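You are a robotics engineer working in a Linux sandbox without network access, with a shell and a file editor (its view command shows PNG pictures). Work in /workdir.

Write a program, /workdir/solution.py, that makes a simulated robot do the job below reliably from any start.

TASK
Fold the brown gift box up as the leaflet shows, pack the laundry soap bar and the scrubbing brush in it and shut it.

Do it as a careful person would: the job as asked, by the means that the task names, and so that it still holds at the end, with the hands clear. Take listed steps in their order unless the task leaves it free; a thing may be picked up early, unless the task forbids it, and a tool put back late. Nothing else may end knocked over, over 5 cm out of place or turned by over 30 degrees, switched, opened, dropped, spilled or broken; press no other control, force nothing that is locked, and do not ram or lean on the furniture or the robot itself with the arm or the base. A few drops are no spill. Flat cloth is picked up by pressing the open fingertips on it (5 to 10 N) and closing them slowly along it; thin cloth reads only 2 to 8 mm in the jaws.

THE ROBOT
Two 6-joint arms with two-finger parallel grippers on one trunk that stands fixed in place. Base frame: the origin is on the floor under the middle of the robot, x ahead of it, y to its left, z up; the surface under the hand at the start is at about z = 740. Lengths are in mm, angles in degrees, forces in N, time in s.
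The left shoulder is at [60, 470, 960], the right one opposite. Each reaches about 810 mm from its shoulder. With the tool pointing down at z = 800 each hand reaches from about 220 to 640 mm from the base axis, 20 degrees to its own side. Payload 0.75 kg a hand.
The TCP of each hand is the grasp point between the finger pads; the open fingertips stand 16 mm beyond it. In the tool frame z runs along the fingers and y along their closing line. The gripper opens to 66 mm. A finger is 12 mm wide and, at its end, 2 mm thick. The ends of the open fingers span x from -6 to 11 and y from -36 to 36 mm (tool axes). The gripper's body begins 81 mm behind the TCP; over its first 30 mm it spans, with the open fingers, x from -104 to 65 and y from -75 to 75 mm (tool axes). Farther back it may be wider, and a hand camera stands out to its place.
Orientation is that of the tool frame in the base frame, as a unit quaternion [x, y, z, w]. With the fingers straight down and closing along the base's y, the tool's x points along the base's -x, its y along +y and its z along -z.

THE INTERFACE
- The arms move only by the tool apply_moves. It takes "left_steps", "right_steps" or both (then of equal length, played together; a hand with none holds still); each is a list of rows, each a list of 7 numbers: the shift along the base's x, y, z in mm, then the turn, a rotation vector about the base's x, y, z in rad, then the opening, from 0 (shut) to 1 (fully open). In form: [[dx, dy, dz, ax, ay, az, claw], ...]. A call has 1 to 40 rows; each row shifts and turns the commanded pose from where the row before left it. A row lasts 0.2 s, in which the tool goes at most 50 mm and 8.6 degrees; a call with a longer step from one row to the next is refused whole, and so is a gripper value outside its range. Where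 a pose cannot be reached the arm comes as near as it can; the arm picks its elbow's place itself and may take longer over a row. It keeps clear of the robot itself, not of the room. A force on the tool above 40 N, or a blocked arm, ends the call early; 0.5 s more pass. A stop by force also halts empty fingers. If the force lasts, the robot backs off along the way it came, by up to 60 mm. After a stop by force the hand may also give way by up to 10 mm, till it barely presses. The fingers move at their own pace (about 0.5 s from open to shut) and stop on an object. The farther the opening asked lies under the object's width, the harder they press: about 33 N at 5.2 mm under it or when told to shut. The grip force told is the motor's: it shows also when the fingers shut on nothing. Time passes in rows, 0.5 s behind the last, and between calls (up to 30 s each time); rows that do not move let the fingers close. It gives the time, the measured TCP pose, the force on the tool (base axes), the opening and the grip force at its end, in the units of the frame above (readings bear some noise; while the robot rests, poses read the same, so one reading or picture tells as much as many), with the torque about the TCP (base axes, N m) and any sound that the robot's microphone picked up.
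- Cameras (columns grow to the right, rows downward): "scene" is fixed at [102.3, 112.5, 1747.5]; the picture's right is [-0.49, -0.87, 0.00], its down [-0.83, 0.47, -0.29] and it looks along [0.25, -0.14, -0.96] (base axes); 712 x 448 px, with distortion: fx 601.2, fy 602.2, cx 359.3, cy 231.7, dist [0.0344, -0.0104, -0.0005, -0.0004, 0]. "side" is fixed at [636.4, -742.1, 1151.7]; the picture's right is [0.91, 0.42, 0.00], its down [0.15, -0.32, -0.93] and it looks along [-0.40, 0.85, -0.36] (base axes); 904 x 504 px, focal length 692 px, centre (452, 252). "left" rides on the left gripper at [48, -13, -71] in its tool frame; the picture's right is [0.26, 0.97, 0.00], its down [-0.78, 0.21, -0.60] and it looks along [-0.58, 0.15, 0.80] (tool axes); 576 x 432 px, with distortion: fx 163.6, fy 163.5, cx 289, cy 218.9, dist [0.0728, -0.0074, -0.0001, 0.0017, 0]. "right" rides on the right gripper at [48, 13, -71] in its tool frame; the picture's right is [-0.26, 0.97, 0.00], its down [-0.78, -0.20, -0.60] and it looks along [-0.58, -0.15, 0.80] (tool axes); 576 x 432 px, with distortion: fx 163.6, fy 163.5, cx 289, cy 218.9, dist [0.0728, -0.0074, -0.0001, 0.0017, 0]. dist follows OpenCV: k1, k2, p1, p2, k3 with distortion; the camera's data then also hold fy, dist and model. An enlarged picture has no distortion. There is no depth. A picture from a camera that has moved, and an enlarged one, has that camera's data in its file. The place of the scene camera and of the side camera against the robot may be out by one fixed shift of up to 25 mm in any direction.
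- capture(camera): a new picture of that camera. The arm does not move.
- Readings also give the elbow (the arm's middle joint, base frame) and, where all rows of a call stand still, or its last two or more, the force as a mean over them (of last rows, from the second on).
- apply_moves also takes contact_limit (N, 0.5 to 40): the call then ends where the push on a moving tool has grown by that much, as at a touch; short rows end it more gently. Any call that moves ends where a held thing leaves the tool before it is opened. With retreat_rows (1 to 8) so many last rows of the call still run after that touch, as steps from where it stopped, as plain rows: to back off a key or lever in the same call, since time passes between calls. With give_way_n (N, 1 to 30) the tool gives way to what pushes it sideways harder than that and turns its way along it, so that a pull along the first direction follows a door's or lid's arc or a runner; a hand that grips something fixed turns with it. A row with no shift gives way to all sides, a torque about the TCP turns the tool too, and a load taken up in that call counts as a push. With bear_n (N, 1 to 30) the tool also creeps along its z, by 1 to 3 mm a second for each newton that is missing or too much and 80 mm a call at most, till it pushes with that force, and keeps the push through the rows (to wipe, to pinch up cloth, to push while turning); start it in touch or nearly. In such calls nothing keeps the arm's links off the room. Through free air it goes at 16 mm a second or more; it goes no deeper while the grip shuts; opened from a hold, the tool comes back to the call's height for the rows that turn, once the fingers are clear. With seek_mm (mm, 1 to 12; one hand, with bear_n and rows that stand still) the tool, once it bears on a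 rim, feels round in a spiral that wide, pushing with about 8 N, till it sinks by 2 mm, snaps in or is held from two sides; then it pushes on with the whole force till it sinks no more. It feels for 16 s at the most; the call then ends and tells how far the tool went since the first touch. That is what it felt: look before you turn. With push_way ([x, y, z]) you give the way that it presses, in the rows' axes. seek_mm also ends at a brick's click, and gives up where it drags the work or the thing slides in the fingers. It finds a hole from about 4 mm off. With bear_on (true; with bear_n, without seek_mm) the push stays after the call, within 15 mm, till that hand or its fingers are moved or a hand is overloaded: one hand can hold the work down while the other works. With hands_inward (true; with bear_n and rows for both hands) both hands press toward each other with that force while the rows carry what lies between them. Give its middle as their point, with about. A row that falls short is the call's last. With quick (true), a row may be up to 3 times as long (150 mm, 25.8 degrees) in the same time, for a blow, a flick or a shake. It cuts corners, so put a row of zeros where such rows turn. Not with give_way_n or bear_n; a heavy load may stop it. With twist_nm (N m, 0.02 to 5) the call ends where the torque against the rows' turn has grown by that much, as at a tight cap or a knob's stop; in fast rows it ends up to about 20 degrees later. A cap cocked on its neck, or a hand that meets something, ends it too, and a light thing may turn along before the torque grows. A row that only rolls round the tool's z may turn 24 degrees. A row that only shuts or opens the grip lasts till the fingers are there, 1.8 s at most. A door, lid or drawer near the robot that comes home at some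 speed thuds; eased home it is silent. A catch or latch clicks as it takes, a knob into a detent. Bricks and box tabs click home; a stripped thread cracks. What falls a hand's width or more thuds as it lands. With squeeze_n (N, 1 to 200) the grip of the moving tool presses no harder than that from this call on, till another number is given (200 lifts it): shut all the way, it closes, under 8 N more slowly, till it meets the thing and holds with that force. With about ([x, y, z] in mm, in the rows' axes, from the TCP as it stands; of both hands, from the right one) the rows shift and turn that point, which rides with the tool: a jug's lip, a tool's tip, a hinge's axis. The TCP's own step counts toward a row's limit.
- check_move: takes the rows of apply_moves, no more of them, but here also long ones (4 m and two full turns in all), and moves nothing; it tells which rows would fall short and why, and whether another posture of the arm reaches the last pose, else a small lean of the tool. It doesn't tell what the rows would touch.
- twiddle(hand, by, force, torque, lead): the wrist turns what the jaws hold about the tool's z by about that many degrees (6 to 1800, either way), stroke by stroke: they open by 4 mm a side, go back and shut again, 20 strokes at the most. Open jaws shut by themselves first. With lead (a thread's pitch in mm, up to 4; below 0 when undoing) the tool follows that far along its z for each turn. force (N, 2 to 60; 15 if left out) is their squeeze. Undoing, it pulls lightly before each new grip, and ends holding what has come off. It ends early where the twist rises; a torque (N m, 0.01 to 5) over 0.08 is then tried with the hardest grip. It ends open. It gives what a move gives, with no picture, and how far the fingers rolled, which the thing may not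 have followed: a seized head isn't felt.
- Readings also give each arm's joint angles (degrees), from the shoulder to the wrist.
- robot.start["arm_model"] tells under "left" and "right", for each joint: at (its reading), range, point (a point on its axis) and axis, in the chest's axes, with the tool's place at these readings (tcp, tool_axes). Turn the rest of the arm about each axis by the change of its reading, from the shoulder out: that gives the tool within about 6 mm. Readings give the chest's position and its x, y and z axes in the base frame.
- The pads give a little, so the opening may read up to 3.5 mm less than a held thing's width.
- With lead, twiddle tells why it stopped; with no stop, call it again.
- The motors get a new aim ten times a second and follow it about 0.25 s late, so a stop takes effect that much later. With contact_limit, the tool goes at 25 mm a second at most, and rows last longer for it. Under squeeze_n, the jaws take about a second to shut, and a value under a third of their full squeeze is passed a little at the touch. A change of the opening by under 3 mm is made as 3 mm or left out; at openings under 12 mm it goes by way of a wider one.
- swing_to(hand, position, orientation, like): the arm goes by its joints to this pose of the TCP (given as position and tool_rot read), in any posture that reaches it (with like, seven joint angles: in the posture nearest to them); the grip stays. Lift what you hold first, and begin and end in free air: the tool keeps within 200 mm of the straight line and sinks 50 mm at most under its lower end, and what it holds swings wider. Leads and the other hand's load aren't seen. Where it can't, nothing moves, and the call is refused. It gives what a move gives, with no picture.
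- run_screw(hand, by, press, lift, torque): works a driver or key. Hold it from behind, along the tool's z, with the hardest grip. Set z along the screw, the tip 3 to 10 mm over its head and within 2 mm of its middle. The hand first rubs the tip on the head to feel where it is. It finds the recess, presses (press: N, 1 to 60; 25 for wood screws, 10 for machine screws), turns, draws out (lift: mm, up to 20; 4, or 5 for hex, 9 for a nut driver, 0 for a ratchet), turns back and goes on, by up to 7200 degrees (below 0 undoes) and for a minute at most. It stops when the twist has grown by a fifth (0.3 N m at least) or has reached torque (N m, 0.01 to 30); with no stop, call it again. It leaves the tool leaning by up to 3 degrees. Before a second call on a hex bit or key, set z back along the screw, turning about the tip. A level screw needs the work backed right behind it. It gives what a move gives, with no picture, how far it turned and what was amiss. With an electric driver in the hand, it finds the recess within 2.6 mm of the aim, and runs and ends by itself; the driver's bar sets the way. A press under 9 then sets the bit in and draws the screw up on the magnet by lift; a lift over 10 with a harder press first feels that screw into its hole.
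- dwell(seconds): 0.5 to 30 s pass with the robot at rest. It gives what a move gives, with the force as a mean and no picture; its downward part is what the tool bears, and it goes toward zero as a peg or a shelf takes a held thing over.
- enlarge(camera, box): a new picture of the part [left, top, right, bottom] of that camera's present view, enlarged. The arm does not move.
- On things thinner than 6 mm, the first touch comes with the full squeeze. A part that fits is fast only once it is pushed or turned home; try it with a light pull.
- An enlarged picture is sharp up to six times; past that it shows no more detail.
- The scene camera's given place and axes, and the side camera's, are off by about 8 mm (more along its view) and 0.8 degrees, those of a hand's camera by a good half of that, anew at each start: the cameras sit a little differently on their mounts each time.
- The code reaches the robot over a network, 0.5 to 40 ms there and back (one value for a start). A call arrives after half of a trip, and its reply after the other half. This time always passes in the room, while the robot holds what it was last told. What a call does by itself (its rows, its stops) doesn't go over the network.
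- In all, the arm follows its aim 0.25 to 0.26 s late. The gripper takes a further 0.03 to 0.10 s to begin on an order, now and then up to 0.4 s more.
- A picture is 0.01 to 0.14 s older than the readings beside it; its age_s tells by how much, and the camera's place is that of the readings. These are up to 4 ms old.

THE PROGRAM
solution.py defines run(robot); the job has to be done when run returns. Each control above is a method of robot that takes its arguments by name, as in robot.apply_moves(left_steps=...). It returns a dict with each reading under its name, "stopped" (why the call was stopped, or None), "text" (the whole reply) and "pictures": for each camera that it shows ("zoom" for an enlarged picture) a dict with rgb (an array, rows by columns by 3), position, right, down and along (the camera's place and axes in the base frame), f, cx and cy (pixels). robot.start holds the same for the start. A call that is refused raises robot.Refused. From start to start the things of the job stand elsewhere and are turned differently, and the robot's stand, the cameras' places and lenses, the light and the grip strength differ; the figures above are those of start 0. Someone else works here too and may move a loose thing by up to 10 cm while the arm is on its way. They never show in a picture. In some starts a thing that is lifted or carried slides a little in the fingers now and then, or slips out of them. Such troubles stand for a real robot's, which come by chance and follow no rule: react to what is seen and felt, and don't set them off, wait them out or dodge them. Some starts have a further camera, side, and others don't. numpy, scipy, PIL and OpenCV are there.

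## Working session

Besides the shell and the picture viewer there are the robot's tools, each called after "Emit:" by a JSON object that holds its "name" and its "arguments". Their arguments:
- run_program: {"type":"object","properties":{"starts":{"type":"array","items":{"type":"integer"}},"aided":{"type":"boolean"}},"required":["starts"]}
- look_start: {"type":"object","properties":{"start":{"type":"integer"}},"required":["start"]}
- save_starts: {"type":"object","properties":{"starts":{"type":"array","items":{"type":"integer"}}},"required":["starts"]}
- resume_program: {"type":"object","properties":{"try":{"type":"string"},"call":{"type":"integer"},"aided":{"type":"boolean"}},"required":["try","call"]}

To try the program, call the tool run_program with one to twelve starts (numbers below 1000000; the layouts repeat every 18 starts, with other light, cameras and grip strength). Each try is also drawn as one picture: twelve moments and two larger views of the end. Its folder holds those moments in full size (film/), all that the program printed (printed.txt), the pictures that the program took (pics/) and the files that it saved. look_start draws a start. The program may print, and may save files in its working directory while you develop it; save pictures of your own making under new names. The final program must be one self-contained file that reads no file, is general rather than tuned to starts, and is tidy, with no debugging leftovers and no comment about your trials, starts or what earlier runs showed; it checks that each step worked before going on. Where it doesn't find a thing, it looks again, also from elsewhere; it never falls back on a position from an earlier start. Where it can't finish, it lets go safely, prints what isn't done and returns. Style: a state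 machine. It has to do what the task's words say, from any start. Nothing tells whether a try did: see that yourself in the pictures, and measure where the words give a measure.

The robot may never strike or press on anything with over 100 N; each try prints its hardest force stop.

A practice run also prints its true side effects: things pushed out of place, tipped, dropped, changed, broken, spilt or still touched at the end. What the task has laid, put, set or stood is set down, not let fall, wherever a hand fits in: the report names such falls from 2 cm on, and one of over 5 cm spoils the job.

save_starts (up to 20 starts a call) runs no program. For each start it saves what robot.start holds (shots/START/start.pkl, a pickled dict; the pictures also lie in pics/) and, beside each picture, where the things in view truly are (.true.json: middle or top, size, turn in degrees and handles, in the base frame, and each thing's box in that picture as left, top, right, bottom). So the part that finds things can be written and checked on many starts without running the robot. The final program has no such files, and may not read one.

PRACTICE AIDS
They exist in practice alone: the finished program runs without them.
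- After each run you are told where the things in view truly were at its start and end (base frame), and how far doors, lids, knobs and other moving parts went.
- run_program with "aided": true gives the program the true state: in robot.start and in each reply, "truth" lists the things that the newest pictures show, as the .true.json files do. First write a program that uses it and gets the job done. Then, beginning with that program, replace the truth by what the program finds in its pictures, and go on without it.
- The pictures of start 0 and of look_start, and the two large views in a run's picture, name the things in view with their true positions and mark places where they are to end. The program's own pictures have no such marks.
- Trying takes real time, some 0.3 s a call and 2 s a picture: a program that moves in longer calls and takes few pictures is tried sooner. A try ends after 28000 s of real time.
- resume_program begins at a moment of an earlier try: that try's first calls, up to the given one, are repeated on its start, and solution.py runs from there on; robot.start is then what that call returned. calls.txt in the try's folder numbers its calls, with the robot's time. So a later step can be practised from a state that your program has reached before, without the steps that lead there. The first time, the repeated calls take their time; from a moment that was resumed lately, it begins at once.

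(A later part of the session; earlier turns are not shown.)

Emit:
{"name": "run_program", "arguments": {"starts": [0,1,2,3,4,5,12,17], "aided": true}}

```text
start 0: the program ran to its end; ended at 982 s after 744 calls; force stops 0; side effects: none; picture: runs/069_start0/film.png
truly, at the start (base frame, mm): brown gift box middle [335.0, 76.0, 741.0], turned -25.0 degrees; laundry soap bar middle [299.0, -271.0, 754.0], turned 88.0 degrees; brown gift box inside top [335.0, 78.0, 743.0], turned -25.0 degrees; scrubbing brush middle [428.0, -247.0, 755.0], turned -18.0 degrees; brown gift box back wall middle [380.0, 172.0, 741.0], turned to -0.0 degrees (shut 90.0, open 0.0); brown gift box left side middle [226.0, 128.0, 741.0], turned to -0.0 degrees (shut 90.0, open 0.0); brown gift box right side middle [443.0, 25.0, 741.0], turned to -0.0 degrees (shut 90.0, open 0.0); brown gift box front wall middle [290.0, -19.0, 741.0], turned to -0.0 degrees (shut 90.0, open 0.0); brown gift box left back ear middle [270.0, 220.0, 741.0], turned to 0.0 degrees (shut 90.0, open 0.0); brown gift box right back ear middle [487.0, 118.0, 741.0], turned to 0.0 degrees (shut 90.0, open 0.0); brown gift box wall top middle [276.0, -48.0, 741.0], turned to -0.0 degrees (shut 90.0, open 0.0); brown gift box left front ear middle [182.0, 35.0, 741.0], turned to -0.0 degrees (shut 90.0, open 0.0); brown gift box lid middle [422.0, 262.0, 741.0], turned to 0.0 degrees (shut 90.0, open 0.0); brown gift box right front ear middle [399.0, -68.0, 741.0], turned to -0.0 degrees (shut 90.0, open 0.0); brown gift box inner wall middle [263.0, -76.0, 741.0], turned to -0.0 degrees (shut 90.0, open 0.0); brown gift box left lid wing middle [325.0, 311.0, 741.0], turned to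 0.0 degrees (shut 90.0, open 0.0)
truly, at the end (base frame, mm): brown gift box middle [322.0, -28.0, 741.0], turned -27.0 degrees; laundry soap bar middle [354.0, -38.0, 757.0], turned -118.0 degrees; brown gift box inside top [322.0, -27.0, 743.0], turned -27.0 degrees; scrubbing brush middle [292.0, -10.0, 758.0], turned 62.0 degrees; brown gift box left back ear middle [300.0, 65.0, 769.0], turned to 89.5 degrees (shut 90.0, open 0.0); brown gift box wall top middle [288.0, -94.0, 798.0], turned to 93.5 degrees (shut 90.0, open 0.0); brown gift box left lid wing middle [246.0, 16.0, 773.0], turned to 89.4 degrees (shut 90.0, open 0.0); brown gift box left side middle [241.0, 13.0, 770.0], turned to 91.0 degrees (shut 90.0, open 0.0); brown gift box front wall middle [286.0, -97.0, 770.0], turned to 89.5 degrees (shut 90.0, open 0.0); brown gift box inner wall middle [290.0, -90.0, 770.0], turned to 85.8 degrees (shut 90.0, open 0.0); brown gift box left front ear middle [233.0, -66.0, 769.0], turned to 89.6 degrees (shut 90.0, open 0.0); brown gift box lid flap middle [292.0, -86.0, 768.0], turned to 85.1 degrees (shut 90.0, open 0.0); brown gift box back wall middle [357.0, 41.0, 770.0], turned to 87.9 degrees (shut 90.0, open 0.0); brown gift box lid middle [325.0, -22.0, 795.0], turned to 94.7 degrees (shut 90.0, open 0.0); brown gift box right front ear middle [343.0, -122.0, 770.0], turned to 89.6 degrees (shut 90.0, open 0.0); brown gift box right back ear middle [411.0, 8.0, 770.0], turned to 89.5 degrees (shut 90.0, open 0.0)
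truly, parts that move: brown gift box back wall turns from 90 (shut) to 0 (open) degrees: -0 at the start, -1.5 to 90.5 on the way, 87.9 at the end; brown gift box left side turns from 90 (shut) to 0 (open) degrees: -0 at the start, -0 to 161.4 on the way, 91 at the end; brown gift box right side turns from 90 (shut) to 0 (open) degrees: -0 at the start, -0 to 158.9 on the way, 89.7 at the end; brown gift box front wall turns from 90 (shut) to 0 (open) degrees: -0 at the start, -0.2 to 90.6 on the way, 89.5 at the end; brown gift box left back ear turns from 90 (shut) to 0 (open) degrees: 0 at the start, -78.4 to 172 on the way, 89.5 at the end; brown gift box right back ear turns from 90 (shut) to 0 (open) degrees: 0 at the start, -71 to 172 on the way, 89.5 at the end; brown gift box wall top turns from 90 (shut) to 0 (open) degrees: -0 at the start, -0.2 to 97.6 on the way, 93.5 at the end; brown gift box left front ear turns from 90 (shut) to 0 (open) degrees: -0 at the start, -76.9 to 172 on the way, 89.6 at the end

start 1: the program ran to its end; ended at 942 s after 733 calls; force stops 0; side effects: none; picture: runs/069_start1/film.png
truly, at the start (base frame, mm): brown gift box middle [353.0, 105.0, 741.0], turned 32.0 degrees; laundry soap bar middle [486.0, -139.0, 754.0], turned 98.0 degrees; brown gift box inside top [352.0, 107.0, 743.0], turned 32.0 degrees; scrubbing brush middle [595.0, -107.0, 755.0], turned -58.0 degrees; brown gift box left front ear middle [305.0, -45.0, 741.0], turned to -0.0 degrees (shut 90.0, open 0.0); brown gift box inner wall middle [442.0, -37.0, 741.0], turned to -0.0 degrees (shut 90.0, open 0.0); brown gift box wall top middle [425.0, -11.0, 741.0], turned to -0.0 degrees (shut 90.0, open 0.0); brown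 gift box front wall middle [408.0, 16.0, 741.0], turned to -0.0 degrees (shut 90.0, open 0.0); brown gift box back wall middle [297.0, 195.0, 741.0], turned to -0.0 degrees (shut 90.0, open 0.0); brown gift box left back ear middle [196.0, 129.0, 741.0], turned to 0.0 degrees (shut 90.0, open 0.0); brown gift box left side middle [251.0, 42.0, 741.0], turned to -0.0 degrees (shut 90.0, open 0.0); brown gift box right back ear middle [400.0, 256.0, 741.0], turned to 0.0 degrees (shut 90.0, open 0.0); brown gift box right side middle [454.0, 169.0, 741.0], turned to -0.0 degrees (shut 90.0, open 0.0); brown gift box lid middle [244.0, 280.0, 741.0], turned to 0.0 degrees (shut 90.0, open 0.0); brown gift box left lid wing middle [150.0, 225.0, 741.0], turned to 0.0 degrees (shut 90.0, open 0.0); brown gift box right lid wing middle [334.0, 340.0, 741.0], turned to 0.0 degrees (shut 90.0, open 0.0)
truly, at the end (base frame, mm): brown gift box middle [328.0, 37.0, 741.0], turned -98.0 degrees; laundry soap bar middle [331.0, 9.0, 757.0], turned -6.0 degrees; brown gift box inside top [330.0, 37.0, 743.0], turned -98.0 degrees; scrubbing brush middle [593.0, -218.0, 755.0], turned -153.0 degrees; brown gift box right side middle [316.0, -53.0, 770.0], turned to 91.3 degrees (shut 90.0, open 0.0); brown gift box left front ear middle [264.0, 108.0, 770.0], turned to 89.6 degrees (shut 90.0, open 0.0); brown gift box wall top middle [255.0, 47.0, 798.0], turned to 94.2 degrees (shut 90.0, open 0.0); brown gift box right front ear middle [247.0, -14.0, 769.0], turned to 89.6 degrees (shut 90.0, open 0.0); brown gift box left side middle [340.0, 128.0, 770.0], turned to 90.2 degrees (shut 90.0, open 0.0); brown gift box front wall middle [252.0, 47.0, 770.0], turned to 89.5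 degrees (shut 90.0, open 0.0); brown gift box inner wall middle [259.0, 47.0, 770.0], turned to 85.1 degrees (shut 90.0, open 0.0); brown gift box right back ear middle [392.0, -34.0, 769.0], turned to 91.2 degrees (shut 90.0, open 0.0); brown gift box left back ear middle [408.0, 89.0, 770.0], turned to 91.0 degrees (shut 90.0, open 0.0); brown gift box right lid wing middle [500.0, -75.0, 819.0], turned to 88.2 degrees (shut 90.0, open 0.0); brown gift box back wall middle [429.0, 23.0, 754.0], turned to 26.4 degrees (shut 90.0, open 0.0); brown gift box left lid wing middle [523.0, 95.0, 819.0], turned to 98.3 degrees (shut 90.0, open 0.0)
truly, parts that move: brown gift box left front ear turns from 90 (shut) to 0 (open) degrees: -0 at the start, -75.3 to 172 on the way, 89.6 at the end; brown gift box inner wall turns from 90 (shut) to 0 (open) degrees: -0 at the start, -0.1 to 109.5 on the way, 85.1 at the end; brown gift box wall top turns from 90 (shut) to 0 (open) degrees: -0 at the start, -0 to 97.4 on the way, 94.2 at the end; brown gift box front wall turns from 90 (shut) to 0 (open) degrees: -0 at the start, -0.2 to 90.6 on the way, 89.5 at the end; brown gift box back wall turns from 90 (shut) to 0 (open) degrees: -0 at the start, -1.2 to 84.8 on the way, 26.4 at the end; brown gift box left back ear turns from 90 (shut) to 0 (open) degrees: 0 at the start, -75.5 to 172 on the way, 91 at the end; brown gift box left side turns from 90 (shut) to 0 (open) degrees: -0 at the start, -0 to 162.1 on the way, 90.2 at the end; brown gift box right back ear turns from 90 (shut) to 0 (open) degrees: 0 at the start, -78.7 to 172 on the way, 91.2 at the end

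start 2: the program ran to its end; ended at 314 s after 203 calls; force stops 0; side effects: none; picture: runs/069_start2/film.png
truly, at the start (base frame, mm): brown gift box middle [441.0, 229.0, 741.0], turned 59.0 degrees; laundry soap bar middle [592.0, -75.0, 754.0], turned 164.0 degrees; brown gift box inside top [439.0, 230.0, 743.0], turned 59.0 degrees; scrubbing brush middle [432.0, -23.0, 755.0], turned -107.0 degrees; brown gift box back wall middle [350.0, 283.0, 741.0], turned to -0.0 degrees (shut 90.0, open 0.0); brown gift box right back ear middle [414.0, 385.0, 741.0], turned to 0.0 degrees (shut 90.0, open 0.0); brown gift box left back ear middle [291.0, 179.0, 741.0], turned to 0.0 degrees (shut 90.0, open 0.0); brown gift box right side middle [503.0, 332.0, 741.0], turned to -0.0 degrees (shut 90.0, open 0.0); brown gift box left side middle [379.0, 126.0, 741.0], turned to 0.0 degrees (shut 90.0, open 0.0); brown gift box lid middle [265.0, 335.0, 741.0], turned to 0.0 degrees (shut 90.0, open 0.0); brown gift box front wall middle [531.0, 175.0, 741.0], turned to -0.0 degrees (shut 90.0, open 0.0); brown gift box right lid wing middle [318.0, 430.0, 741.0], turned to 0.0 degrees (shut 90.0, open 0.0); brown gift box left lid wing middle [206.0, 243.0, 741.0], turned to 0.0 degrees (shut 90.0, open 0.0); brown gift box wall top middle [558.0, 159.0, 741.0], turned to -0.0 degrees (shut 90.0, open 0.0); brown gift box right front ear middle [590.0, 280.0, 741.0], turned to -0.0 degrees (shut 90.0, open 0.0); brown gift box left front ear middle [467.0, 74.0, 741.0], turned to -0.0 degrees (shut 90.0, open 0.0)
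truly, at the end (base frame, mm): brown gift box middle [354.0, 73.0, 742.0], turned 49.0 degrees; laundry soap bar middle [592.0, -75.0, 754.0], turned 164.0 degrees; brown gift box inside top [353.0, 74.0, 743.0], turned 49.0 degrees; scrubbing brush middle [630.0, -276.0, 755.0], turned -163.0 degrees; brown gift box left front ear middle [354.0, -85.0, 746.0], turned to -0.0 degrees (shut 90.0, open 0.0); brown gift box left side middle [276.0, -18.0, 746.0], turned to 8.5 degrees (shut 90.0, open 0.0); brown gift box front wall middle [434.0, 4.0, 742.0], turned to 0.0 degrees (shut 90.0, open 0.0); brown gift box right side middle [432.0, 164.0, 747.0], turned to 10.3 degrees (shut 90.0, open 0.0); brown gift box right front ear middle [510.0, 97.0, 747.0], turned to 0.0 degrees (shut 90.0, open 0.0); brown gift box wall top middle [458.0, -17.0, 742.0], turned to 0.0 degrees (shut 90.0, open 0.0); brown gift box inner wall middle [482.0, -37.0, 742.0], turned to 0.0 degrees (shut 90.0, open 0.0); brown gift box left back ear middle [198.0, 49.0, 746.0], turned to 0.0 degrees (shut 90.0, open 0.0); brown gift box right back ear middle [354.0, 230.0, 747.0], turned to 0.0 degrees (shut 90.0, open 0.0); brown gift box back wall middle [274.0, 141.0, 742.0], turned to -0.0 degrees (shut 90.0, open 0.0); brown gift box left lid wing middle [125.0, 126.0, 742.0], turned to 0.0 degrees (shut 90.0, open 0.0); brown gift box lid middle [198.0, 207.0, 742.0], turned to 0.0 degrees (shut 90.0, open 0.0)
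truly, parts that move: brown gift box back wall turns from 90 (shut) to 0 (open) degrees: -0 at the start, -0 to -0 on the way, -0 at the end; brown gift box right back ear turns from 90 (shut) to 0 (open) degrees: 0 at the start, 0 to 0 on the way, 0 at the end; brown gift box left back ear turns from 90 (shut) to 0 (open) degrees: 0 at the start, 0 to 0 on the way, 0 at the end; brown gift box right side turns from 90 (shut) to 0 (open) degrees: -0 at the start, -0 to 32.9 on the way, 10.3 at the end; brown gift box left side turns from 90 (shut) to 0 (open) degrees: 0 at the start, 0 to 32.8 on the way, 8.5 at the end; brown gift box lid turns from 90 (shut) to 0 (open) degrees: 0 at the start, 0 to 0 on the way, 0 at the end; brown gift box front wall turns from 90 (shut) to 0 (open) degrees: -0 at the start, -0 to -0 on the way, 0 at the end; brown gift box right lid wing turns from 90 (shut) to 0 (open) degrees: 0 at the start, 0 to 0 on the way, 0 at the end

start 3: the program ran to its end; ended at 1104 s after 793 calls; force stops 0; side effects: none; picture: runs/069_start3/film.png
truly, at the start (base frame, mm): brown gift box middle [429.0, 33.0, 741.0], turned -4.0 degrees; laundry soap bar middle [600.0, -265.0, 754.0], turned 159.0 degrees; brown gift box inside top [429.0, 34.0, 743.0], turned -4.0 degrees; scrubbing brush middle [469.0, -245.0, 755.0], turned -35.0 degrees; brown gift box left side middle [309.0, 41.0, 741.0], turned to 0.0 degrees (shut 90.0, open 0.0); brown gift box left back ear middle [315.0, 143.0, 741.0], turned to 0.0 degrees (shut 90.0, open 0.0); brown gift box back wall middle [435.0, 138.0, 741.0], turned to -0.0 degrees (shut 90.0, open 0.0); brown gift box left front ear middle [302.0, -62.0, 741.0], turned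 to -0.0 degrees (shut 90.0, open 0.0); brown gift box left lid wing middle [334.0, 248.0, 741.0], turned to 0.0 degrees (shut 90.0, open 0.0); brown gift box front wall middle [422.0, -72.0, 741.0], turned to -0.0 degrees (shut 90.0, open 0.0); brown gift box lid middle [442.0, 238.0, 741.0], turned to 0.0 degrees (shut 90.0, open 0.0); brown gift box wall top middle [420.0, -104.0, 741.0], turned to -0.0 degrees (shut 90.0, open 0.0); brown gift box right side middle [548.0, 25.0, 741.0], turned to -0.0 degrees (shut 90.0, open 0.0); brown gift box right back ear middle [555.0, 127.0, 741.0], turned to 0.0 degrees (shut 90.0, open 0.0); brown gift box inner wall middle [418.0, -135.0, 741.0], turned to -0.0 degrees (shut 90.0, open 0.0); brown gift box right front ear middle [542.0, -77.0, 741.0], turned to -0.0 degrees (shut 90.0, open 0.0)
truly, at the end (base frame, mm): brown gift box middle [374.0, -5.0, 741.0], turned -28.0 degrees; laundry soap bar middle [410.0, -14.0, 757.0], turned -118.0 degrees; brown gift box inside top [375.0, -3.0, 743.0], turned -28.0 degrees; scrubbing brush middle [352.0, 23.0, 758.0], turned -118.0 degrees; brown gift box wall top middle [339.0, -69.0, 799.0], turned to 89.8 degrees (shut 90.0, open 0.0); brown gift box left back ear middle [355.0, 89.0, 769.0], turned to 89.5 degrees (shut 90.0, open 0.0); brown gift box left lid wing middle [301.0, 41.0, 773.0], turned to 91.6 degrees (shut 90.0, open 0.0); brown gift box left side middle [295.0, 39.0, 770.0], turned to 91.3 degrees (shut 90.0, open 0.0); brown gift box front wall middle [338.0, -72.0, 770.0], turned to 89.5 degrees (shut 90.0, open 0.0); brown gift box inner wall middle [341.0, -66.0, 770.0], turned to 89.5 degrees (shut 90.0, open 0.0); brown gift box left front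 ear middle [285.0, -40.0, 769.0], turned to 89.6 degrees (shut 90.0, open 0.0); brown gift box lid flap middle [343.0, -62.0, 768.0], turned to 85.1 degrees (shut 90.0, open 0.0); brown gift box right front ear middle [394.0, -99.0, 770.0], turned to 89.6 degrees (shut 90.0, open 0.0); brown gift box lid middle [378.0, 2.0, 795.0], turned to 94.7 degrees (shut 90.0, open 0.0); brown gift box back wall middle [411.0, 64.0, 770.0], turned to 87.9 degrees (shut 90.0, open 0.0); brown gift box right lid wing middle [452.0, -41.0, 773.0], turned to 94.1 degrees (shut 90.0, open 0.0)
truly, parts that move: brown gift box left side turns from 90 (shut) to 0 (open) degrees: 0 at the start, 0 to 161.3 on the way, 91.3 at the end; brown gift box left back ear turns from 90 (shut) to 0 (open) degrees: 0 at the start, -78.4 to 172 on the way, 89.5 at the end; brown gift box back wall turns from 90 (shut) to 0 (open) degrees: -0 at the start, -0.8 to 90.5 on the way, 87.9 at the end; brown gift box left front ear turns from 90 (shut) to 0 (open) degrees: -0 at the start, -76.6 to 172 on the way, 89.6 at the end; brown gift box left lid wing turns from 90 (shut) to 0 (open) degrees: 0 at the start, 0 to 172 on the way, 91.6 at the end; brown gift box front wall turns from 90 (shut) to 0 (open) degrees: -0 at the start, -0.1 to 90.6 on the way, 89.5 at the end; brown gift box lid turns from 90 (shut) to 0 (open) degrees: 0 at the start, -0.8 to 94.7 on the way, 94.7 at the end; brown gift box wall top turns from 90 (shut) to 0 (open) degrees: -0 at the start, -1.3 to 97.5 on the way, 89.8 at the end

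start 4: the program ran to its end; ended at 1003 s after 765 calls; force stops 0; side effects: none; picture: runs/069_start4/film.png
truly, at the start (base frame, mm): brown gift box middle [490.0, 21.0, 741.0], turned 4.0 degrees; laundry soap bar middle [438.0, -277.0, 754.0], turned -160.0 degrees; brown gift box inside top [490.0, 23.0, 743.0], turned 4.0 degrees; scrubbing brush middle [594.0, -252.0, 755.0], turned 152.0 degrees; brown gift box left side middle [370.0, 13.0, 741.0], turned to 0.0 degrees (shut 90.0, open 0.0); brown gift box left back ear middle [363.0, 115.0, 741.0], turned to 0.0 degrees (shut 90.0, open 0.0); brown gift box left front ear middle [378.0, -90.0, 741.0], turned to -0.0 degrees (shut 90.0, open 0.0); brown gift box back wall middle [483.0, 126.0, 741.0], turned to -0.0 degrees (shut 90.0, open 0.0); brown gift box left lid wing middle [367.0, 222.0, 741.0], turned to 0.0 degrees (shut 90.0, open 0.0); brown gift box front wall middle [498.0, -84.0, 741.0], turned to -0.0 degrees (shut 90.0, open 0.0); brown gift box lid middle [476.0, 226.0, 741.0], turned to 0.0 degrees (shut 90.0, open 0.0); brown gift box wall top middle [500.0, -116.0, 741.0], turned to -0.0 degrees (shut 90.0, open 0.0); brown gift box inner wall middle [502.0, -147.0, 741.0], turned to -0.0 degrees (shut 90.0, open 0.0); brown gift box right side middle [610.0, 29.0, 741.0], turned to -0.0 degrees (shut 90.0, open 0.0); brown gift box right back ear middle [603.0, 132.0, 741.0], turned to 0.0 degrees (shut 90.0, open 0.0); brown gift box lid flap middle [469.0, 321.0, 741.0], turned to 0.0 degrees (shut 90.0, open 0.0)
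truly, at the end (base frame, mm): brown gift box middle [415.0, 5.0, 741.0], turned -28.0 degrees; laundry soap bar middle [449.0, -4.0, 757.0], turned -119.0 degrees; brown gift box inside top [416.0, 6.0, 743.0], turned -28.0 degrees; scrubbing brush middle [391.0, 30.0, 758.0], turned -118.0 degrees; brown gift box left lid wing middle [425.0, 208.0, 822.0], turned to 87.6 degrees (shut 90.0, open 0.0); brown gift box wall top middle [380.0, -60.0, 798.0], turned to 90.5 degrees (shut 90.0, open 0.0); brown gift box front wall middle [379.0, -63.0, 770.0], turned to 89.5 degrees (shut 90.0, open 0.0); brown gift box left front ear middle [326.0, -30.0, 769.0], turned to 89.6 degrees (shut 90.0, open 0.0); brown gift box inner wall middle [382.0, -56.0, 770.0], turned to 88.8 degrees (shut 90.0, open 0.0); brown gift box left back ear middle [397.0, 100.0, 769.0], turned to 87.7 degrees (shut 90.0, open 0.0); brown gift box right front ear middle [434.0, -89.0, 769.0], turned to 89.6 degrees (shut 90.0, open 0.0); brown gift box left side middle [335.0, 48.0, 770.0], turned to 91.3 degrees (shut 90.0, open 0.0); brown gift box lid middle [506.0, 173.0, 801.0], turned to -0.5 degrees (shut 90.0, open 0.0); brown gift box lid flap middle [540.0, 235.0, 857.0], turned to 44.9 degrees (shut 90.0, open 0.0); brown gift box back wall middle [464.0, 95.0, 755.0], turned to 27.9 degrees (shut 90.0, open 0.0); brown gift box right side middle [495.0, -38.0, 770.0], turned to 91.3 degrees (shut 90.0, open 0.0)
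truly, parts that move: brown gift box left side turns from 90 (shut) to 0 (open) degrees: 0 at the start, 0 to 161 on the way, 91.3 at the end; brown gift box left back ear turns from 90 (shut) to 0 (open) degrees: 0 at the start, -77.7 to 172 on the way, 87.7 at the end; brown gift box left front ear turns from 90 (shut) to 0 (open) degrees: -0 at the start, -77.7 to 172 on the way, 89.6 at the end; brown gift box back wall turns from 90 (shut) to 0 (open) degrees: -0 at the start, -1.8 to 89.4 on the way, 27.9 at the end; brown gift box left lid wing turns from 90 (shut) to 0 (open) degrees: 0 at the start, 0 to 172 on the way, 87.6 at the end; brown gift box front wall turns from 90 (shut) to 0 (open) degrees: -0 at the start, -0.1 to 90.5 on the way, 89.5 at the end; brown gift box lid turns from 90 (shut) to 0 (open) degrees: 0 at the start, -0.5 to 9.5 on the way, -0.5 at the end; brown gift box wall top turns from 90 (shut) to 0 (open) degrees: -0 at the start, -0.6 to 97.5 on the way, 90.5 at the end

start 5: the program ran to its end; ended at 1014 s after 755 calls; force stops 2, the hardest at 47 N; side effects: none; picture: runs/069_start5/film.png
truly, at the start (base frame, mm): brown gift box middle [468.0, -27.0, 741.0], turned -5.0 degrees; laundry soap bar middle [328.0, -262.0, 754.0], turned -50.0 degrees; brown gift box inside top [468.0, -25.0, 743.0], turned -5.0 degrees; scrubbing brush middle [510.0, -340.0, 755.0], turned 28.0 degrees; brown gift box left side middle [348.0, -17.0, 741.0], turned to 0.0 degrees (shut 90.0, open 0.0); brown gift box left back ear middle [357.0, 85.0, 741.0], turned to 0.0 degrees (shut 90.0, open 0.0); brown gift box left front ear middle [339.0, -119.0, 741.0], turned to -0.0 degrees (shut 90.0, open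 0.0); brown gift box back wall middle [477.0, 78.0, 741.0], turned to -0.0 degrees (shut 90.0, open 0.0); brown gift box front wall middle [459.0, -132.0, 741.0], turned to -0.0 degrees (shut 90.0, open 0.0); brown gift box left lid wing middle [377.0, 190.0, 741.0], turned to 0.0 degrees (shut 90.0, open 0.0); brown gift box wall top middle [456.0, -164.0, 741.0], turned to -0.0 degrees (shut 90.0, open 0.0); brown gift box lid middle [485.0, 177.0, 741.0], turned to 0.0 degrees (shut 90.0, open 0.0); brown gift box inner wall middle [453.0, -195.0, 741.0], turned to -0.0 degrees (shut 90.0, open 0.0); brown gift box right side middle [587.0, -37.0, 741.0], turned to -0.0 degrees (shut 90.0, open 0.0); brown gift box right back ear middle [596.0, 65.0, 741.0], turned to 0.0 degrees (shut 90.0, open 0.0); brown gift box right front ear middle [578.0, -140.0, 741.0], turned to -0.0 degrees (shut 90.0, open 0.0)
truly, at the end (base frame, mm): brown gift box middle [360.0, -6.0, 741.0], turned -28.0 degrees; laundry soap bar middle [393.0, -17.0, 757.0], turned -116.0 degrees; brown gift box inside top [361.0, -4.0, 743.0], turned -28.0 degrees; scrubbing brush middle [337.0, 15.0, 758.0], turned 62.0 degrees; brown gift box left lid wing middle [369.0, 200.0, 819.0], turned to 87.0 degrees (shut 90.0, open 0.0); brown gift box wall top middle [326.0, -71.0, 798.0], turned to 91.8 degrees (shut 90.0, open 0.0); brown gift box front wall middle [324.0, -74.0, 770.0], turned to 89.5 degrees (shut 90.0, open 0.0); brown gift box inner wall middle [327.0, -67.0, 770.0], turned to 87.4 degrees (shut 90.0, open 0.0); brown gift box left front ear middle [271.0, -42.0, 770.0], turned to 89.6 degrees (shut 90.0, open 0.0); brown gift box right front ear middle [381.0, -100.0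, 770.0], turned to 89.6 degrees (shut 90.0, open 0.0); brown gift box left back ear middle [339.0, 86.0, 770.0], turned to 94.5 degrees (shut 90.0, open 0.0); brown gift box left side middle [279.0, 37.0, 770.0], turned to 90.4 degrees (shut 90.0, open 0.0); brown gift box lid middle [450.0, 164.0, 798.0], turned to -0.6 degrees (shut 90.0, open 0.0); brown gift box lid flap middle [484.0, 228.0, 852.0], turned to 45.2 degrees (shut 90.0, open 0.0); brown gift box right side middle [441.0, -49.0, 770.0], turned to 89.8 degrees (shut 90.0, open 0.0); brown gift box back wall middle [408.0, 84.0, 754.0], turned to 26.4 degrees (shut 90.0, open 0.0)
truly, parts that move: brown gift box left side turns from 90 (shut) to 0 (open) degrees: 0 at the start, 0 to 161.5 on the way, 90.4 at the end; brown gift box left back ear turns from 90 (shut) to 0 (open) degrees: 0 at the start, -78.9 to 172 on the way, 94.5 at the end; brown gift box left front ear turns from 90 (shut) to 0 (open) degrees: -0 at the start, -78.9 to 172 on the way, 89.6 at the end; brown gift box back wall turns from 90 (shut) to 0 (open) degrees: -0 at the start, -1.4 to 85.9 on the way, 26.4 at the end; brown gift box front wall turns from 90 (shut) to 0 (open) degrees: -0 at the start, -0.1 to 90.5 on the way, 89.5 at the end; brown gift box left lid wing turns from 90 (shut) to 0 (open) degrees: 0 at the start, 0 to 172 on the way, 87 at the end; brown gift box wall top turns from 90 (shut) to 0 (open) degrees: -0 at the start, -1 to 98.2 on the way, 91.8 at the end; brown gift box lid turns from 90 (shut) to 0 (open) degrees: 0 at the start, -0.6 to 10.3 on the way, -0.6 at the end

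start 12: the program ran to its end; ended at 1006 s after 709 calls; force stops 0; side effects: none; picture: runs/069_start12/film.png
truly, at the start (base frame, mm): brown gift box middle [440.0, 101.0, 741.0], turned -1.0 degrees; laundry soap bar middle [421.0, -251.0, 754.0], turned -123.0 degrees; brown gift box inside top [440.0, 103.0, 743.0], turned -1.0 degrees; scrubbing brush middle [598.0, -252.0, 755.0], turned 65.0 degrees; brown gift box inner wall middle [437.0, -67.0, 741.0], turned to -0.0 degrees (shut 90.0, open 0.0); brown gift box left side middle [320.0, 104.0, 741.0], turned to 0.0 degrees (shut 90.0, open 0.0); brown gift box left back ear middle [323.0, 206.0, 741.0], turned to 0.0 degrees (shut 90.0, open 0.0); brown gift box wall top middle [437.0, -36.0, 741.0], turned to -0.0 degrees (shut 90.0, open 0.0); brown gift box left front ear middle [318.0, 1.0, 741.0], turned to -0.0 degrees (shut 90.0, open 0.0); brown gift box back wall middle [443.0, 207.0, 741.0], turned to -0.0 degrees (shut 90.0, open 0.0); brown gift box front wall middle [438.0, -4.0, 741.0], turned to -0.0 degrees (shut 90.0, open 0.0); brown gift box left lid wing middle [336.0, 312.0, 741.0], turned to 0.0 degrees (shut 90.0, open 0.0); brown gift box right front ear middle [558.0, -4.0, 741.0], turned to -0.0 degrees (shut 90.0, open 0.0); brown gift box lid middle [445.0, 306.0, 741.0], turned to 0.0 degrees (shut 90.0, open 0.0); brown gift box right side middle [560.0, 99.0, 741.0], turned to -0.0 degrees (shut 90.0, open 0.0); brown gift box right back ear middle [562.0, 201.0, 741.0], turned to 0.0 degrees (shut 90.0, open 0.0)
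truly, at the end (base frame, mm): brown gift box middle [386.0, 8.0, 741.0], turned -37.0 degrees; laundry soap bar middle [417.0, -6.0, 757.0], turned -128.0 degrees; brown gift box inside top [387.0, 9.0, 743.0], turned -37.0 degrees; scrubbing brush middle [373.0, 39.0, 758.0], turned 51.0 degrees; brown gift box wall top middle [341.0, -51.0, 798.0], turned to 94.3 degrees (shut 90.0, open 0.0); brown gift box left lid wing middle [320.0, 63.0, 773.0], turned to 93.6 degrees (shut 90.0, open 0.0); brown gift box left side middle [313.0, 63.0, 770.0], turned to 91.2 degrees (shut 90.0, open 0.0); brown gift box left back ear middle [381.0, 103.0, 769.0], turned to 89.5 degrees (shut 90.0, open 0.0); brown gift box front wall middle [339.0, -54.0, 770.0], turned to 89.5 degrees (shut 90.0, open 0.0); brown gift box inner wall middle [344.0, -48.0, 770.0], turned to 85.0 degrees (shut 90.0, open 0.0); brown gift box right front ear middle [391.0, -88.0, 770.0], turned to 89.6 degrees (shut 90.0, open 0.0); brown gift box lid flap middle [346.0, -44.0, 768.0], turned to 85.1 degrees (shut 90.0, open 0.0); brown gift box left front ear middle [292.0, -14.0, 769.0], turned to 89.6 degrees (shut 90.0, open 0.0); brown gift box lid middle [390.0, 13.0, 795.0], turned to 94.7 degrees (shut 90.0, open 0.0); brown gift box back wall middle [433.0, 70.0, 770.0], turned to 87.9 degrees (shut 90.0, open 0.0); brown gift box right lid wing middle [457.0, -40.0, 773.0], turned to 94.3 degrees (shut 90.0, open 0.0)
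truly, parts that move: brown gift box inner wall turns from 90 (shut) to 0 (open) degrees: -0 at the start, -0.1 to 110.7 on the way, 85 at the end; brown gift box left side turns from 90 (shut) to 0 (open) degrees: 0 at the start, 0 to 161.1 on the way, 91.2 at the end; brown gift box left back ear turns from 90 (shut) to 0 (open) degrees: 0 at the start, -77.7 to 172 on the way, 89.5 at the end; brown gift box wall top turns from 90 (shut) to 0 (open) degrees: -0 at the start, -1.1 to 97.4 on the way, 94.3 at the end; brown gift box left front ear turns from 90 (shut) to 0 (open) degrees: -0 at the start, -75.8 to 172 on the way, 89.6 at the end; brown gift box back wall turns from 90 (shut) to 0 (open) degrees: -0 at the start, -1.5 to 90.5 on the way, 87.9 at the end; brown gift box front wall turns from 90 (shut) to 0 (open) degrees: -0 at the start, -0.1 to 90.6 on the way, 89.5 at the end; brown gift box left lid wing turns from 90 (shut) to 0 (open) degrees: 0 at the start, 0 to 172 on the way, 93.6 at the end

start 17: the program ran to its end; ended at 1157 s after 843 calls; force stops 1, the hardest at 40 N; side effects: none; picture: runs/069_start17/film.png
truly, at the start (base frame, mm): brown gift box middle [349.0, 199.0, 741.0], turned 74.0 degrees; laundry soap bar middle [448.0, -23.0, 754.0], turned -142.0 degrees; brown gift box inside top [348.0, 199.0, 743.0], turned 74.0 degrees; scrubbing brush middle [604.0, -97.0, 755.0], turned -167.0 degrees; brown gift box right side middle [383.0, 314.0, 741.0], turned to -0.0 degrees (shut 90.0, open 0.0); brown gift box back wall middle [248.0, 228.0, 741.0], turned to -0.0 degrees (shut 90.0, open 0.0); brown gift box right back ear middle [284.0, 342.0, 741.0], turned to 0.0 degrees (shut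 90.0, open 0.0); brown gift box front wall middle [451.0, 169.0, 741.0], turned to -0.0 degrees (shut 90.0, open 0.0); brown gift box right front ear middle [481.0, 285.0, 741.0], turned to -0.0 degrees (shut 90.0, open 0.0); brown gift box left side middle [316.0, 83.0, 741.0], turned to 0.0 degrees (shut 90.0, open 0.0); brown gift box wall top middle [481.0, 161.0, 741.0], turned to -0.0 degrees (shut 90.0, open 0.0); brown gift box left back ear middle [218.0, 112.0, 741.0], turned to 0.0 degrees (shut 90.0, open 0.0); brown gift box lid middle [152.0, 256.0, 741.0], turned to -0.0 degrees (shut 90.0, open 0.0); brown gift box right lid wing middle [179.0, 361.0, 741.0], turned to 0.0 degrees (shut 90.0, open 0.0); brown gift box inner wall middle [511.0, 152.0, 741.0], turned to -0.0 degrees (shut 90.0, open 0.0); brown gift box left front ear middle [415.0, 55.0, 741.0], turned to -0.0 degrees (shut 90.0, open 0.0)
truly, at the end (base frame, mm): brown gift box middle [402.0, 29.0, 741.0], turned -20.0 degrees; laundry soap bar middle [437.0, 20.0, 757.0], turned -109.0 degrees; brown gift box inside top [402.0, 30.0, 743.0], turned -20.0 degrees; scrubbing brush middle [666.0, -201.0, 755.0], turned 174.0 degrees; brown gift box lid flap middle [490.0, 277.0, 853.0], turned to 44.5 degrees (shut 90.0, open 0.0); brown gift box right front ear middle [436.0, -61.0, 770.0], turned to 89.6 degrees (shut 90.0, open 0.0); brown gift box right side middle [488.0, -2.0, 770.0], turned to 90.0 degrees (shut 90.0, open 0.0); brown gift box left lid wing middle [381.0, 233.0, 820.0], turned to 87.6 degrees (shut 90.0, open 0.0); leaflet middle [496.0, 563.0, 873.0], turned -43.0 degrees; brown gift box wall top middle [377.0, -41.0, 799.0], turned to 90.3 degrees (shut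 90.0, open 0.0); brown gift box front wall middle [376.0, -44.0, 770.0], turned to 89.5 degrees (shut 90.0, open 0.0); brown gift box inner wall middle [378.0, -37.0, 770.0], turned to 89.0 degrees (shut 90.0, open 0.0); brown gift box right back ear middle [484.0, 74.0, 770.0], turned to 95.0 degrees (shut 90.0, open 0.0); brown gift box lid middle [466.0, 209.0, 799.0], turned to -0.6 degrees (shut 90.0, open 0.0); brown gift box left front ear middle [319.0, -20.0, 770.0], turned to 89.6 degrees (shut 90.0, open 0.0); brown gift box right lid wing middle [545.0, 174.0, 820.0], turned to 92.0 degrees (shut 90.0, open 0.0)
truly, parts that move: brown gift box right side turns from 90 (shut) to 0 (open) degrees: -0 at the start, -0 to 161.3 on the way, 90 at the end; brown gift box back wall turns from 90 (shut) to 0 (open) degrees: -0 at the start, -1.3 to 86.7 on the way, 26.8 at the end; brown gift box right back ear turns from 90 (shut) to 0 (open) degrees: 0 at the start, -78.5 to 172 on the way, 95 at the end; brown gift box front wall turns from 90 (shut) to 0 (open) degrees: -0 at the start, -0.1 to 90.5 on the way, 89.5 at the end; brown gift box right front ear turns from 90 (shut) to 0 (open) degrees: -0 at the start, -78.5 to 172 on the way, 89.6 at the end; brown gift box left side turns from 90 (shut) to 0 (open) degrees: 0 at the start, 0 to 161 on the way, 90.2 at the end; brown gift box wall top turns from 90 (shut) to 0 (open) degrees: -0 at the start, -0 to 97.7 on the way, 90.3 at the end; brown gift box left back ear turns from 90 (shut) to 0 (open) degrees: 0 at the start, -77.5 to 172 on the way, 92.6 at the end
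```

```bash
cd /workdir; for r in 0 1 2 3 4 5 12 17; do echo "--- $r: $(grep '^== ' runs/069_start$r/printed.txt | awk '{printf "%s%s ", substr($2,1,2), substr($3,1,1) substr($4,1,1)}' | cut -c1-260)"; grep -E 'TROUBLE|Not done|Error' runs/069_start$r/printed.txt | sed 's/ p bar.*//' | cut -c1-170; done
```

```text
--- 0: Nirs Fors Fors Mot3 Cabl Nils Fols Fols Turb Tulf Turf Strs Tulb Stls Mot3 Cabl Niiw Rafw Roiw Nilf Nill Nirl Mot4 Cabr Forl Folf Mot3 Cabl Foll Rabw Pabr Pabr Pasb Mot3 Cabr Shll 
   TROUBLE the brush is not between the fingers t=870 #654 (303,-23,-73) 
--- 1: Trsb Febr Trbr Nirs Fors Fors Mot4 Cabl Nils Fols Fols Tulf Turb Tulb Stls Mot3 Cabl Turf Strs Mot4 Cabl Niiw Rafw Roiw Nilf Nirl Nill Folf Mot3 Cabl Foll Forl Rabw Pasb Pasb 
   TROUBLE the soap bar has been moved t=904 #697 (328,37,-98) 
   TROUBLE the brush is out of reach t=935 #721 (328,37,-98) 
   TROUBLE the brush is out of reach t=937 #725 (328,37,-98) 
   TROUBLE the brush is out of reach t=940 #729 (328,37,-98) 
   TROUBLE the brush is out of reach t=942 #733 (328,37,-98) 
Not done: pack the soap bar and the brush; shut the lid; see that the lid stays shut. Last trouble: the brush is out of reach
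--- 2: Trbr Fesb Fesb Fesb Fesb Nils Nirs Mot3 Drbl Drbl Drbl Fors Fors Fors Fors Fors 
   TROUBLE the soap bar is no longer there t=34 #26 (441,229,59) 
   TROUBLE the soap bar is no longer there t=47 #35 (441,229,59) 
   TROUBLE the soap bar is no longer there t=60 #43 (441,229,59) 
   TROUBLE the soap bar is no longer there t=72 #51 (441,229,59) 
   TROUBLE the box is not where it was t=235 #158 (354,73,49) 
   TROUBLE the box is not where it was t=253 #169 (354,73,49) 
   TROUBLE the box is not where it was t=272 #179 (354,73,49) 
   TROUBLE the box is not where it was t=290 #189 (354,73,49) 
   TROUBLE the box is not where it was t=307 #199 (354,73,49) 
Not done: raise the sides; turn the ears in; roll the front wall over the ears and lock its tabs; fold the lid's wings and flap; raise the back wall; pack the soap bar an
--- 3: Nils Mot3 Drbl Drbl Drbl Nirs Fors Fors Mot4 Cabl Fols Fols Turb Tulf Mot4 Cabl Tulb Stls Mot3 Cabl Turf Strs Niiw Niiw Rafw Roiw Nilf Nill Mot5 Cabr Nirl Forl Folf Foll Mot3 Cabr Rabw Pabr Pasb Shll 
--- 4: Mot5 Drbl Nils Fols Fols Fols Mot4 Cabr Nirs Fors Fors Tulf Turb Mot4 Cabr Tulb Stls Turf Strs Niiw Rafw Roiw Nilf Nill Mot5 Cabr Nirl Forl Folf Foll Mot4 Cabr Rabw Pabr Pabr Pasb 
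   TROUBLE the brush is not between the fingers t=942 #705 (415,5,-28)  brush=598,-255,755,149,0
   TROUBLE axis2: axis -2 is out of bounds for array of dimension 1 t=996 #749 (415,5,-28) 
numpy.exceptions.AxisError: axis2: axis -2 is out of bounds for array of dimension 1
   TROUBLE axis2: axis -2 is out of bounds for array of dimension 1 t=998 #753 (415,5,-28) 
numpy.exceptions.AxisError: axis2: axis -2 is out of bounds for array of dimension 1
   TROUBLE axis2: axis -2 is out of bounds for array of dimension 1 t=999 #757 (415,5,-28) 
numpy.exceptions.AxisError: axis2: axis -2 is out of bounds for array of dimension 1
   TROUBLE axis2: axis -2 is out of bounds for array of dimension 1 t=1001 #761 (415,5,-28) 
numpy.exceptions.AxisError: axis2: axis -2 is out of bounds for array of dimension 1
   TROUBLE axis2: axis -2 is out of bounds for array of dimension 1 t=1002 #765 (415,5,-28) 
numpy.exceptions.AxisError: axis2: axis -2 is out of bounds for array of dimension 1
Not done: shut the lid; see that the lid stays shut. Last trouble: axis2: axis -2 is out of bounds for array of dimension 1
--- 5: Nils Fols Fols Mot4 Cabr Nirs Fors Fors Turb Tulb Tulf Stls Mot3 Cabr Turf Strs Niiw Rafw Rafw Rafw Roiw Nilf Nill Nill Mot5 Cabr Nirl Forl Folf Foll Mot3 Cabr Rabw Pasb Pabr Pabr Pabr Pabr 
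   TROUBLE stopped in row 2 (left hand): the force on the tool passed its limit at 40 N (the readings are from after the  t=286 #221 (435,-5,71) bw=0.0 ls=54 lfe=-5.7 lbe
   TROUBLE the box is not where it was t=500 #361 (381,23,-26) 
   TROUBLE the box is not where it was t=517 #371 (381,23,-26) 
   TROUBLE stopped in row 1 (left hand): the force on the tool passed its limit at 47 N (the readings are from after the  t=655 #486 (382,21,-26) 
   TROUBLE the brush has been moved t=943 #685 (360,-6,-28) 
   TROUBLE the brush is not between the fingers t=960 #699 (360,-6,-28)  brush=510,-343,755,14,0
   TROUBLE the brush is not between the fingers t=978 #716 (360,-6,-28) 
   TROUBLE axis2: axis -2 is out of bounds for array of dimension 1 t=1007 #739 (360,-6,-28) 
numpy.exceptions.AxisError: axis2: axis -2 is out of bounds for array of dimension 1
   TROUBLE axis2: axis -2 is out of bounds for array of dimension 1 t=1009 #743 (360,-6,-28) 
numpy.exceptions.AxisError: axis2: axis -2 is out of bounds for array of dimension 1
   TROUBLE axis2: axis -2 is out of bounds for array of dimension 1 t=1011 #747 (360,-6,-28) 
numpy.exceptions.AxisError: axis2: axis -2 is out of bounds for array of dimension 1
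   TROUBLE axis2: axis -2 is out of bounds for array of dimension 1 t=1012 #751 (360,-6,-28) 
numpy.exceptions.AxisError: axis2: axis -2 is out of bounds for array of dimension 1
   TROUBLE axis2: axis -2 is out of bounds for array of dimension 1 t=1014 #755 (360,-6,-28) 
numpy.exceptions.AxisError: axis2: axis -2 is out of bounds for array of dimension 1
Not done: shut the lid; see that the lid stays shut. Last trouble: axis2: axis -2 is out of bounds for array of dimension 1
--- 12: Nils Mot3 Drbl Nirs Fors Fors Mot4 Cabl Fols Fols Turb Tulf Tulb Stls Mot3 Cabl Turf Strs Niiw Rafw Roiw Nilf Nill Mot5 Cabr Foll Nirl Forl Folf Mot3 Cabr Rabw Pasb Pabr Shll 
--- 17: Trsb Trbr Nils Nirs Nils Fors Fors Mot4 Cabl Fols Fols Turb Tulf Tulf Tulb Stls Mot4 Cabl Turf Strs Niiw Rafw Mot4 Cabl Cabr Roiw Prtr Nilf Nill Mot5 Cabr Nirl Forl Folf Foll Mot3 Cabr Rabw Pasb Pasb Pasb Febr Febr Febr 
   TROUBLE stopped in row 3 (left hand): the force on the tool passed its limit at 40 N (the readings are from after the  t=141 #108 (351,198,74) ls=8.8
   TROUBLE the tabs did not click t=756 #561 (445,-32,-3) fw=90 lfe=90 rfe=90
   TROUBLE the soap bar has been moved t=1088 #792 (402,29,-20) 
   TROUBLE the soap bar has been moved t=1097 #800 (402,29,-20) 
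   TROUBLE the brush has been moved t=1130 #825 (402,29,-20) 
   TROUBLE the brush has been moved t=1141 #833 (402,29,-20) 
   TROUBLE the brush has been moved t=1153 #841 (402,29,-20) 
Not done: pack the soap bar and the brush; shut the lid; see that the lid stays shut. Last trouble: the brush has been moved
```

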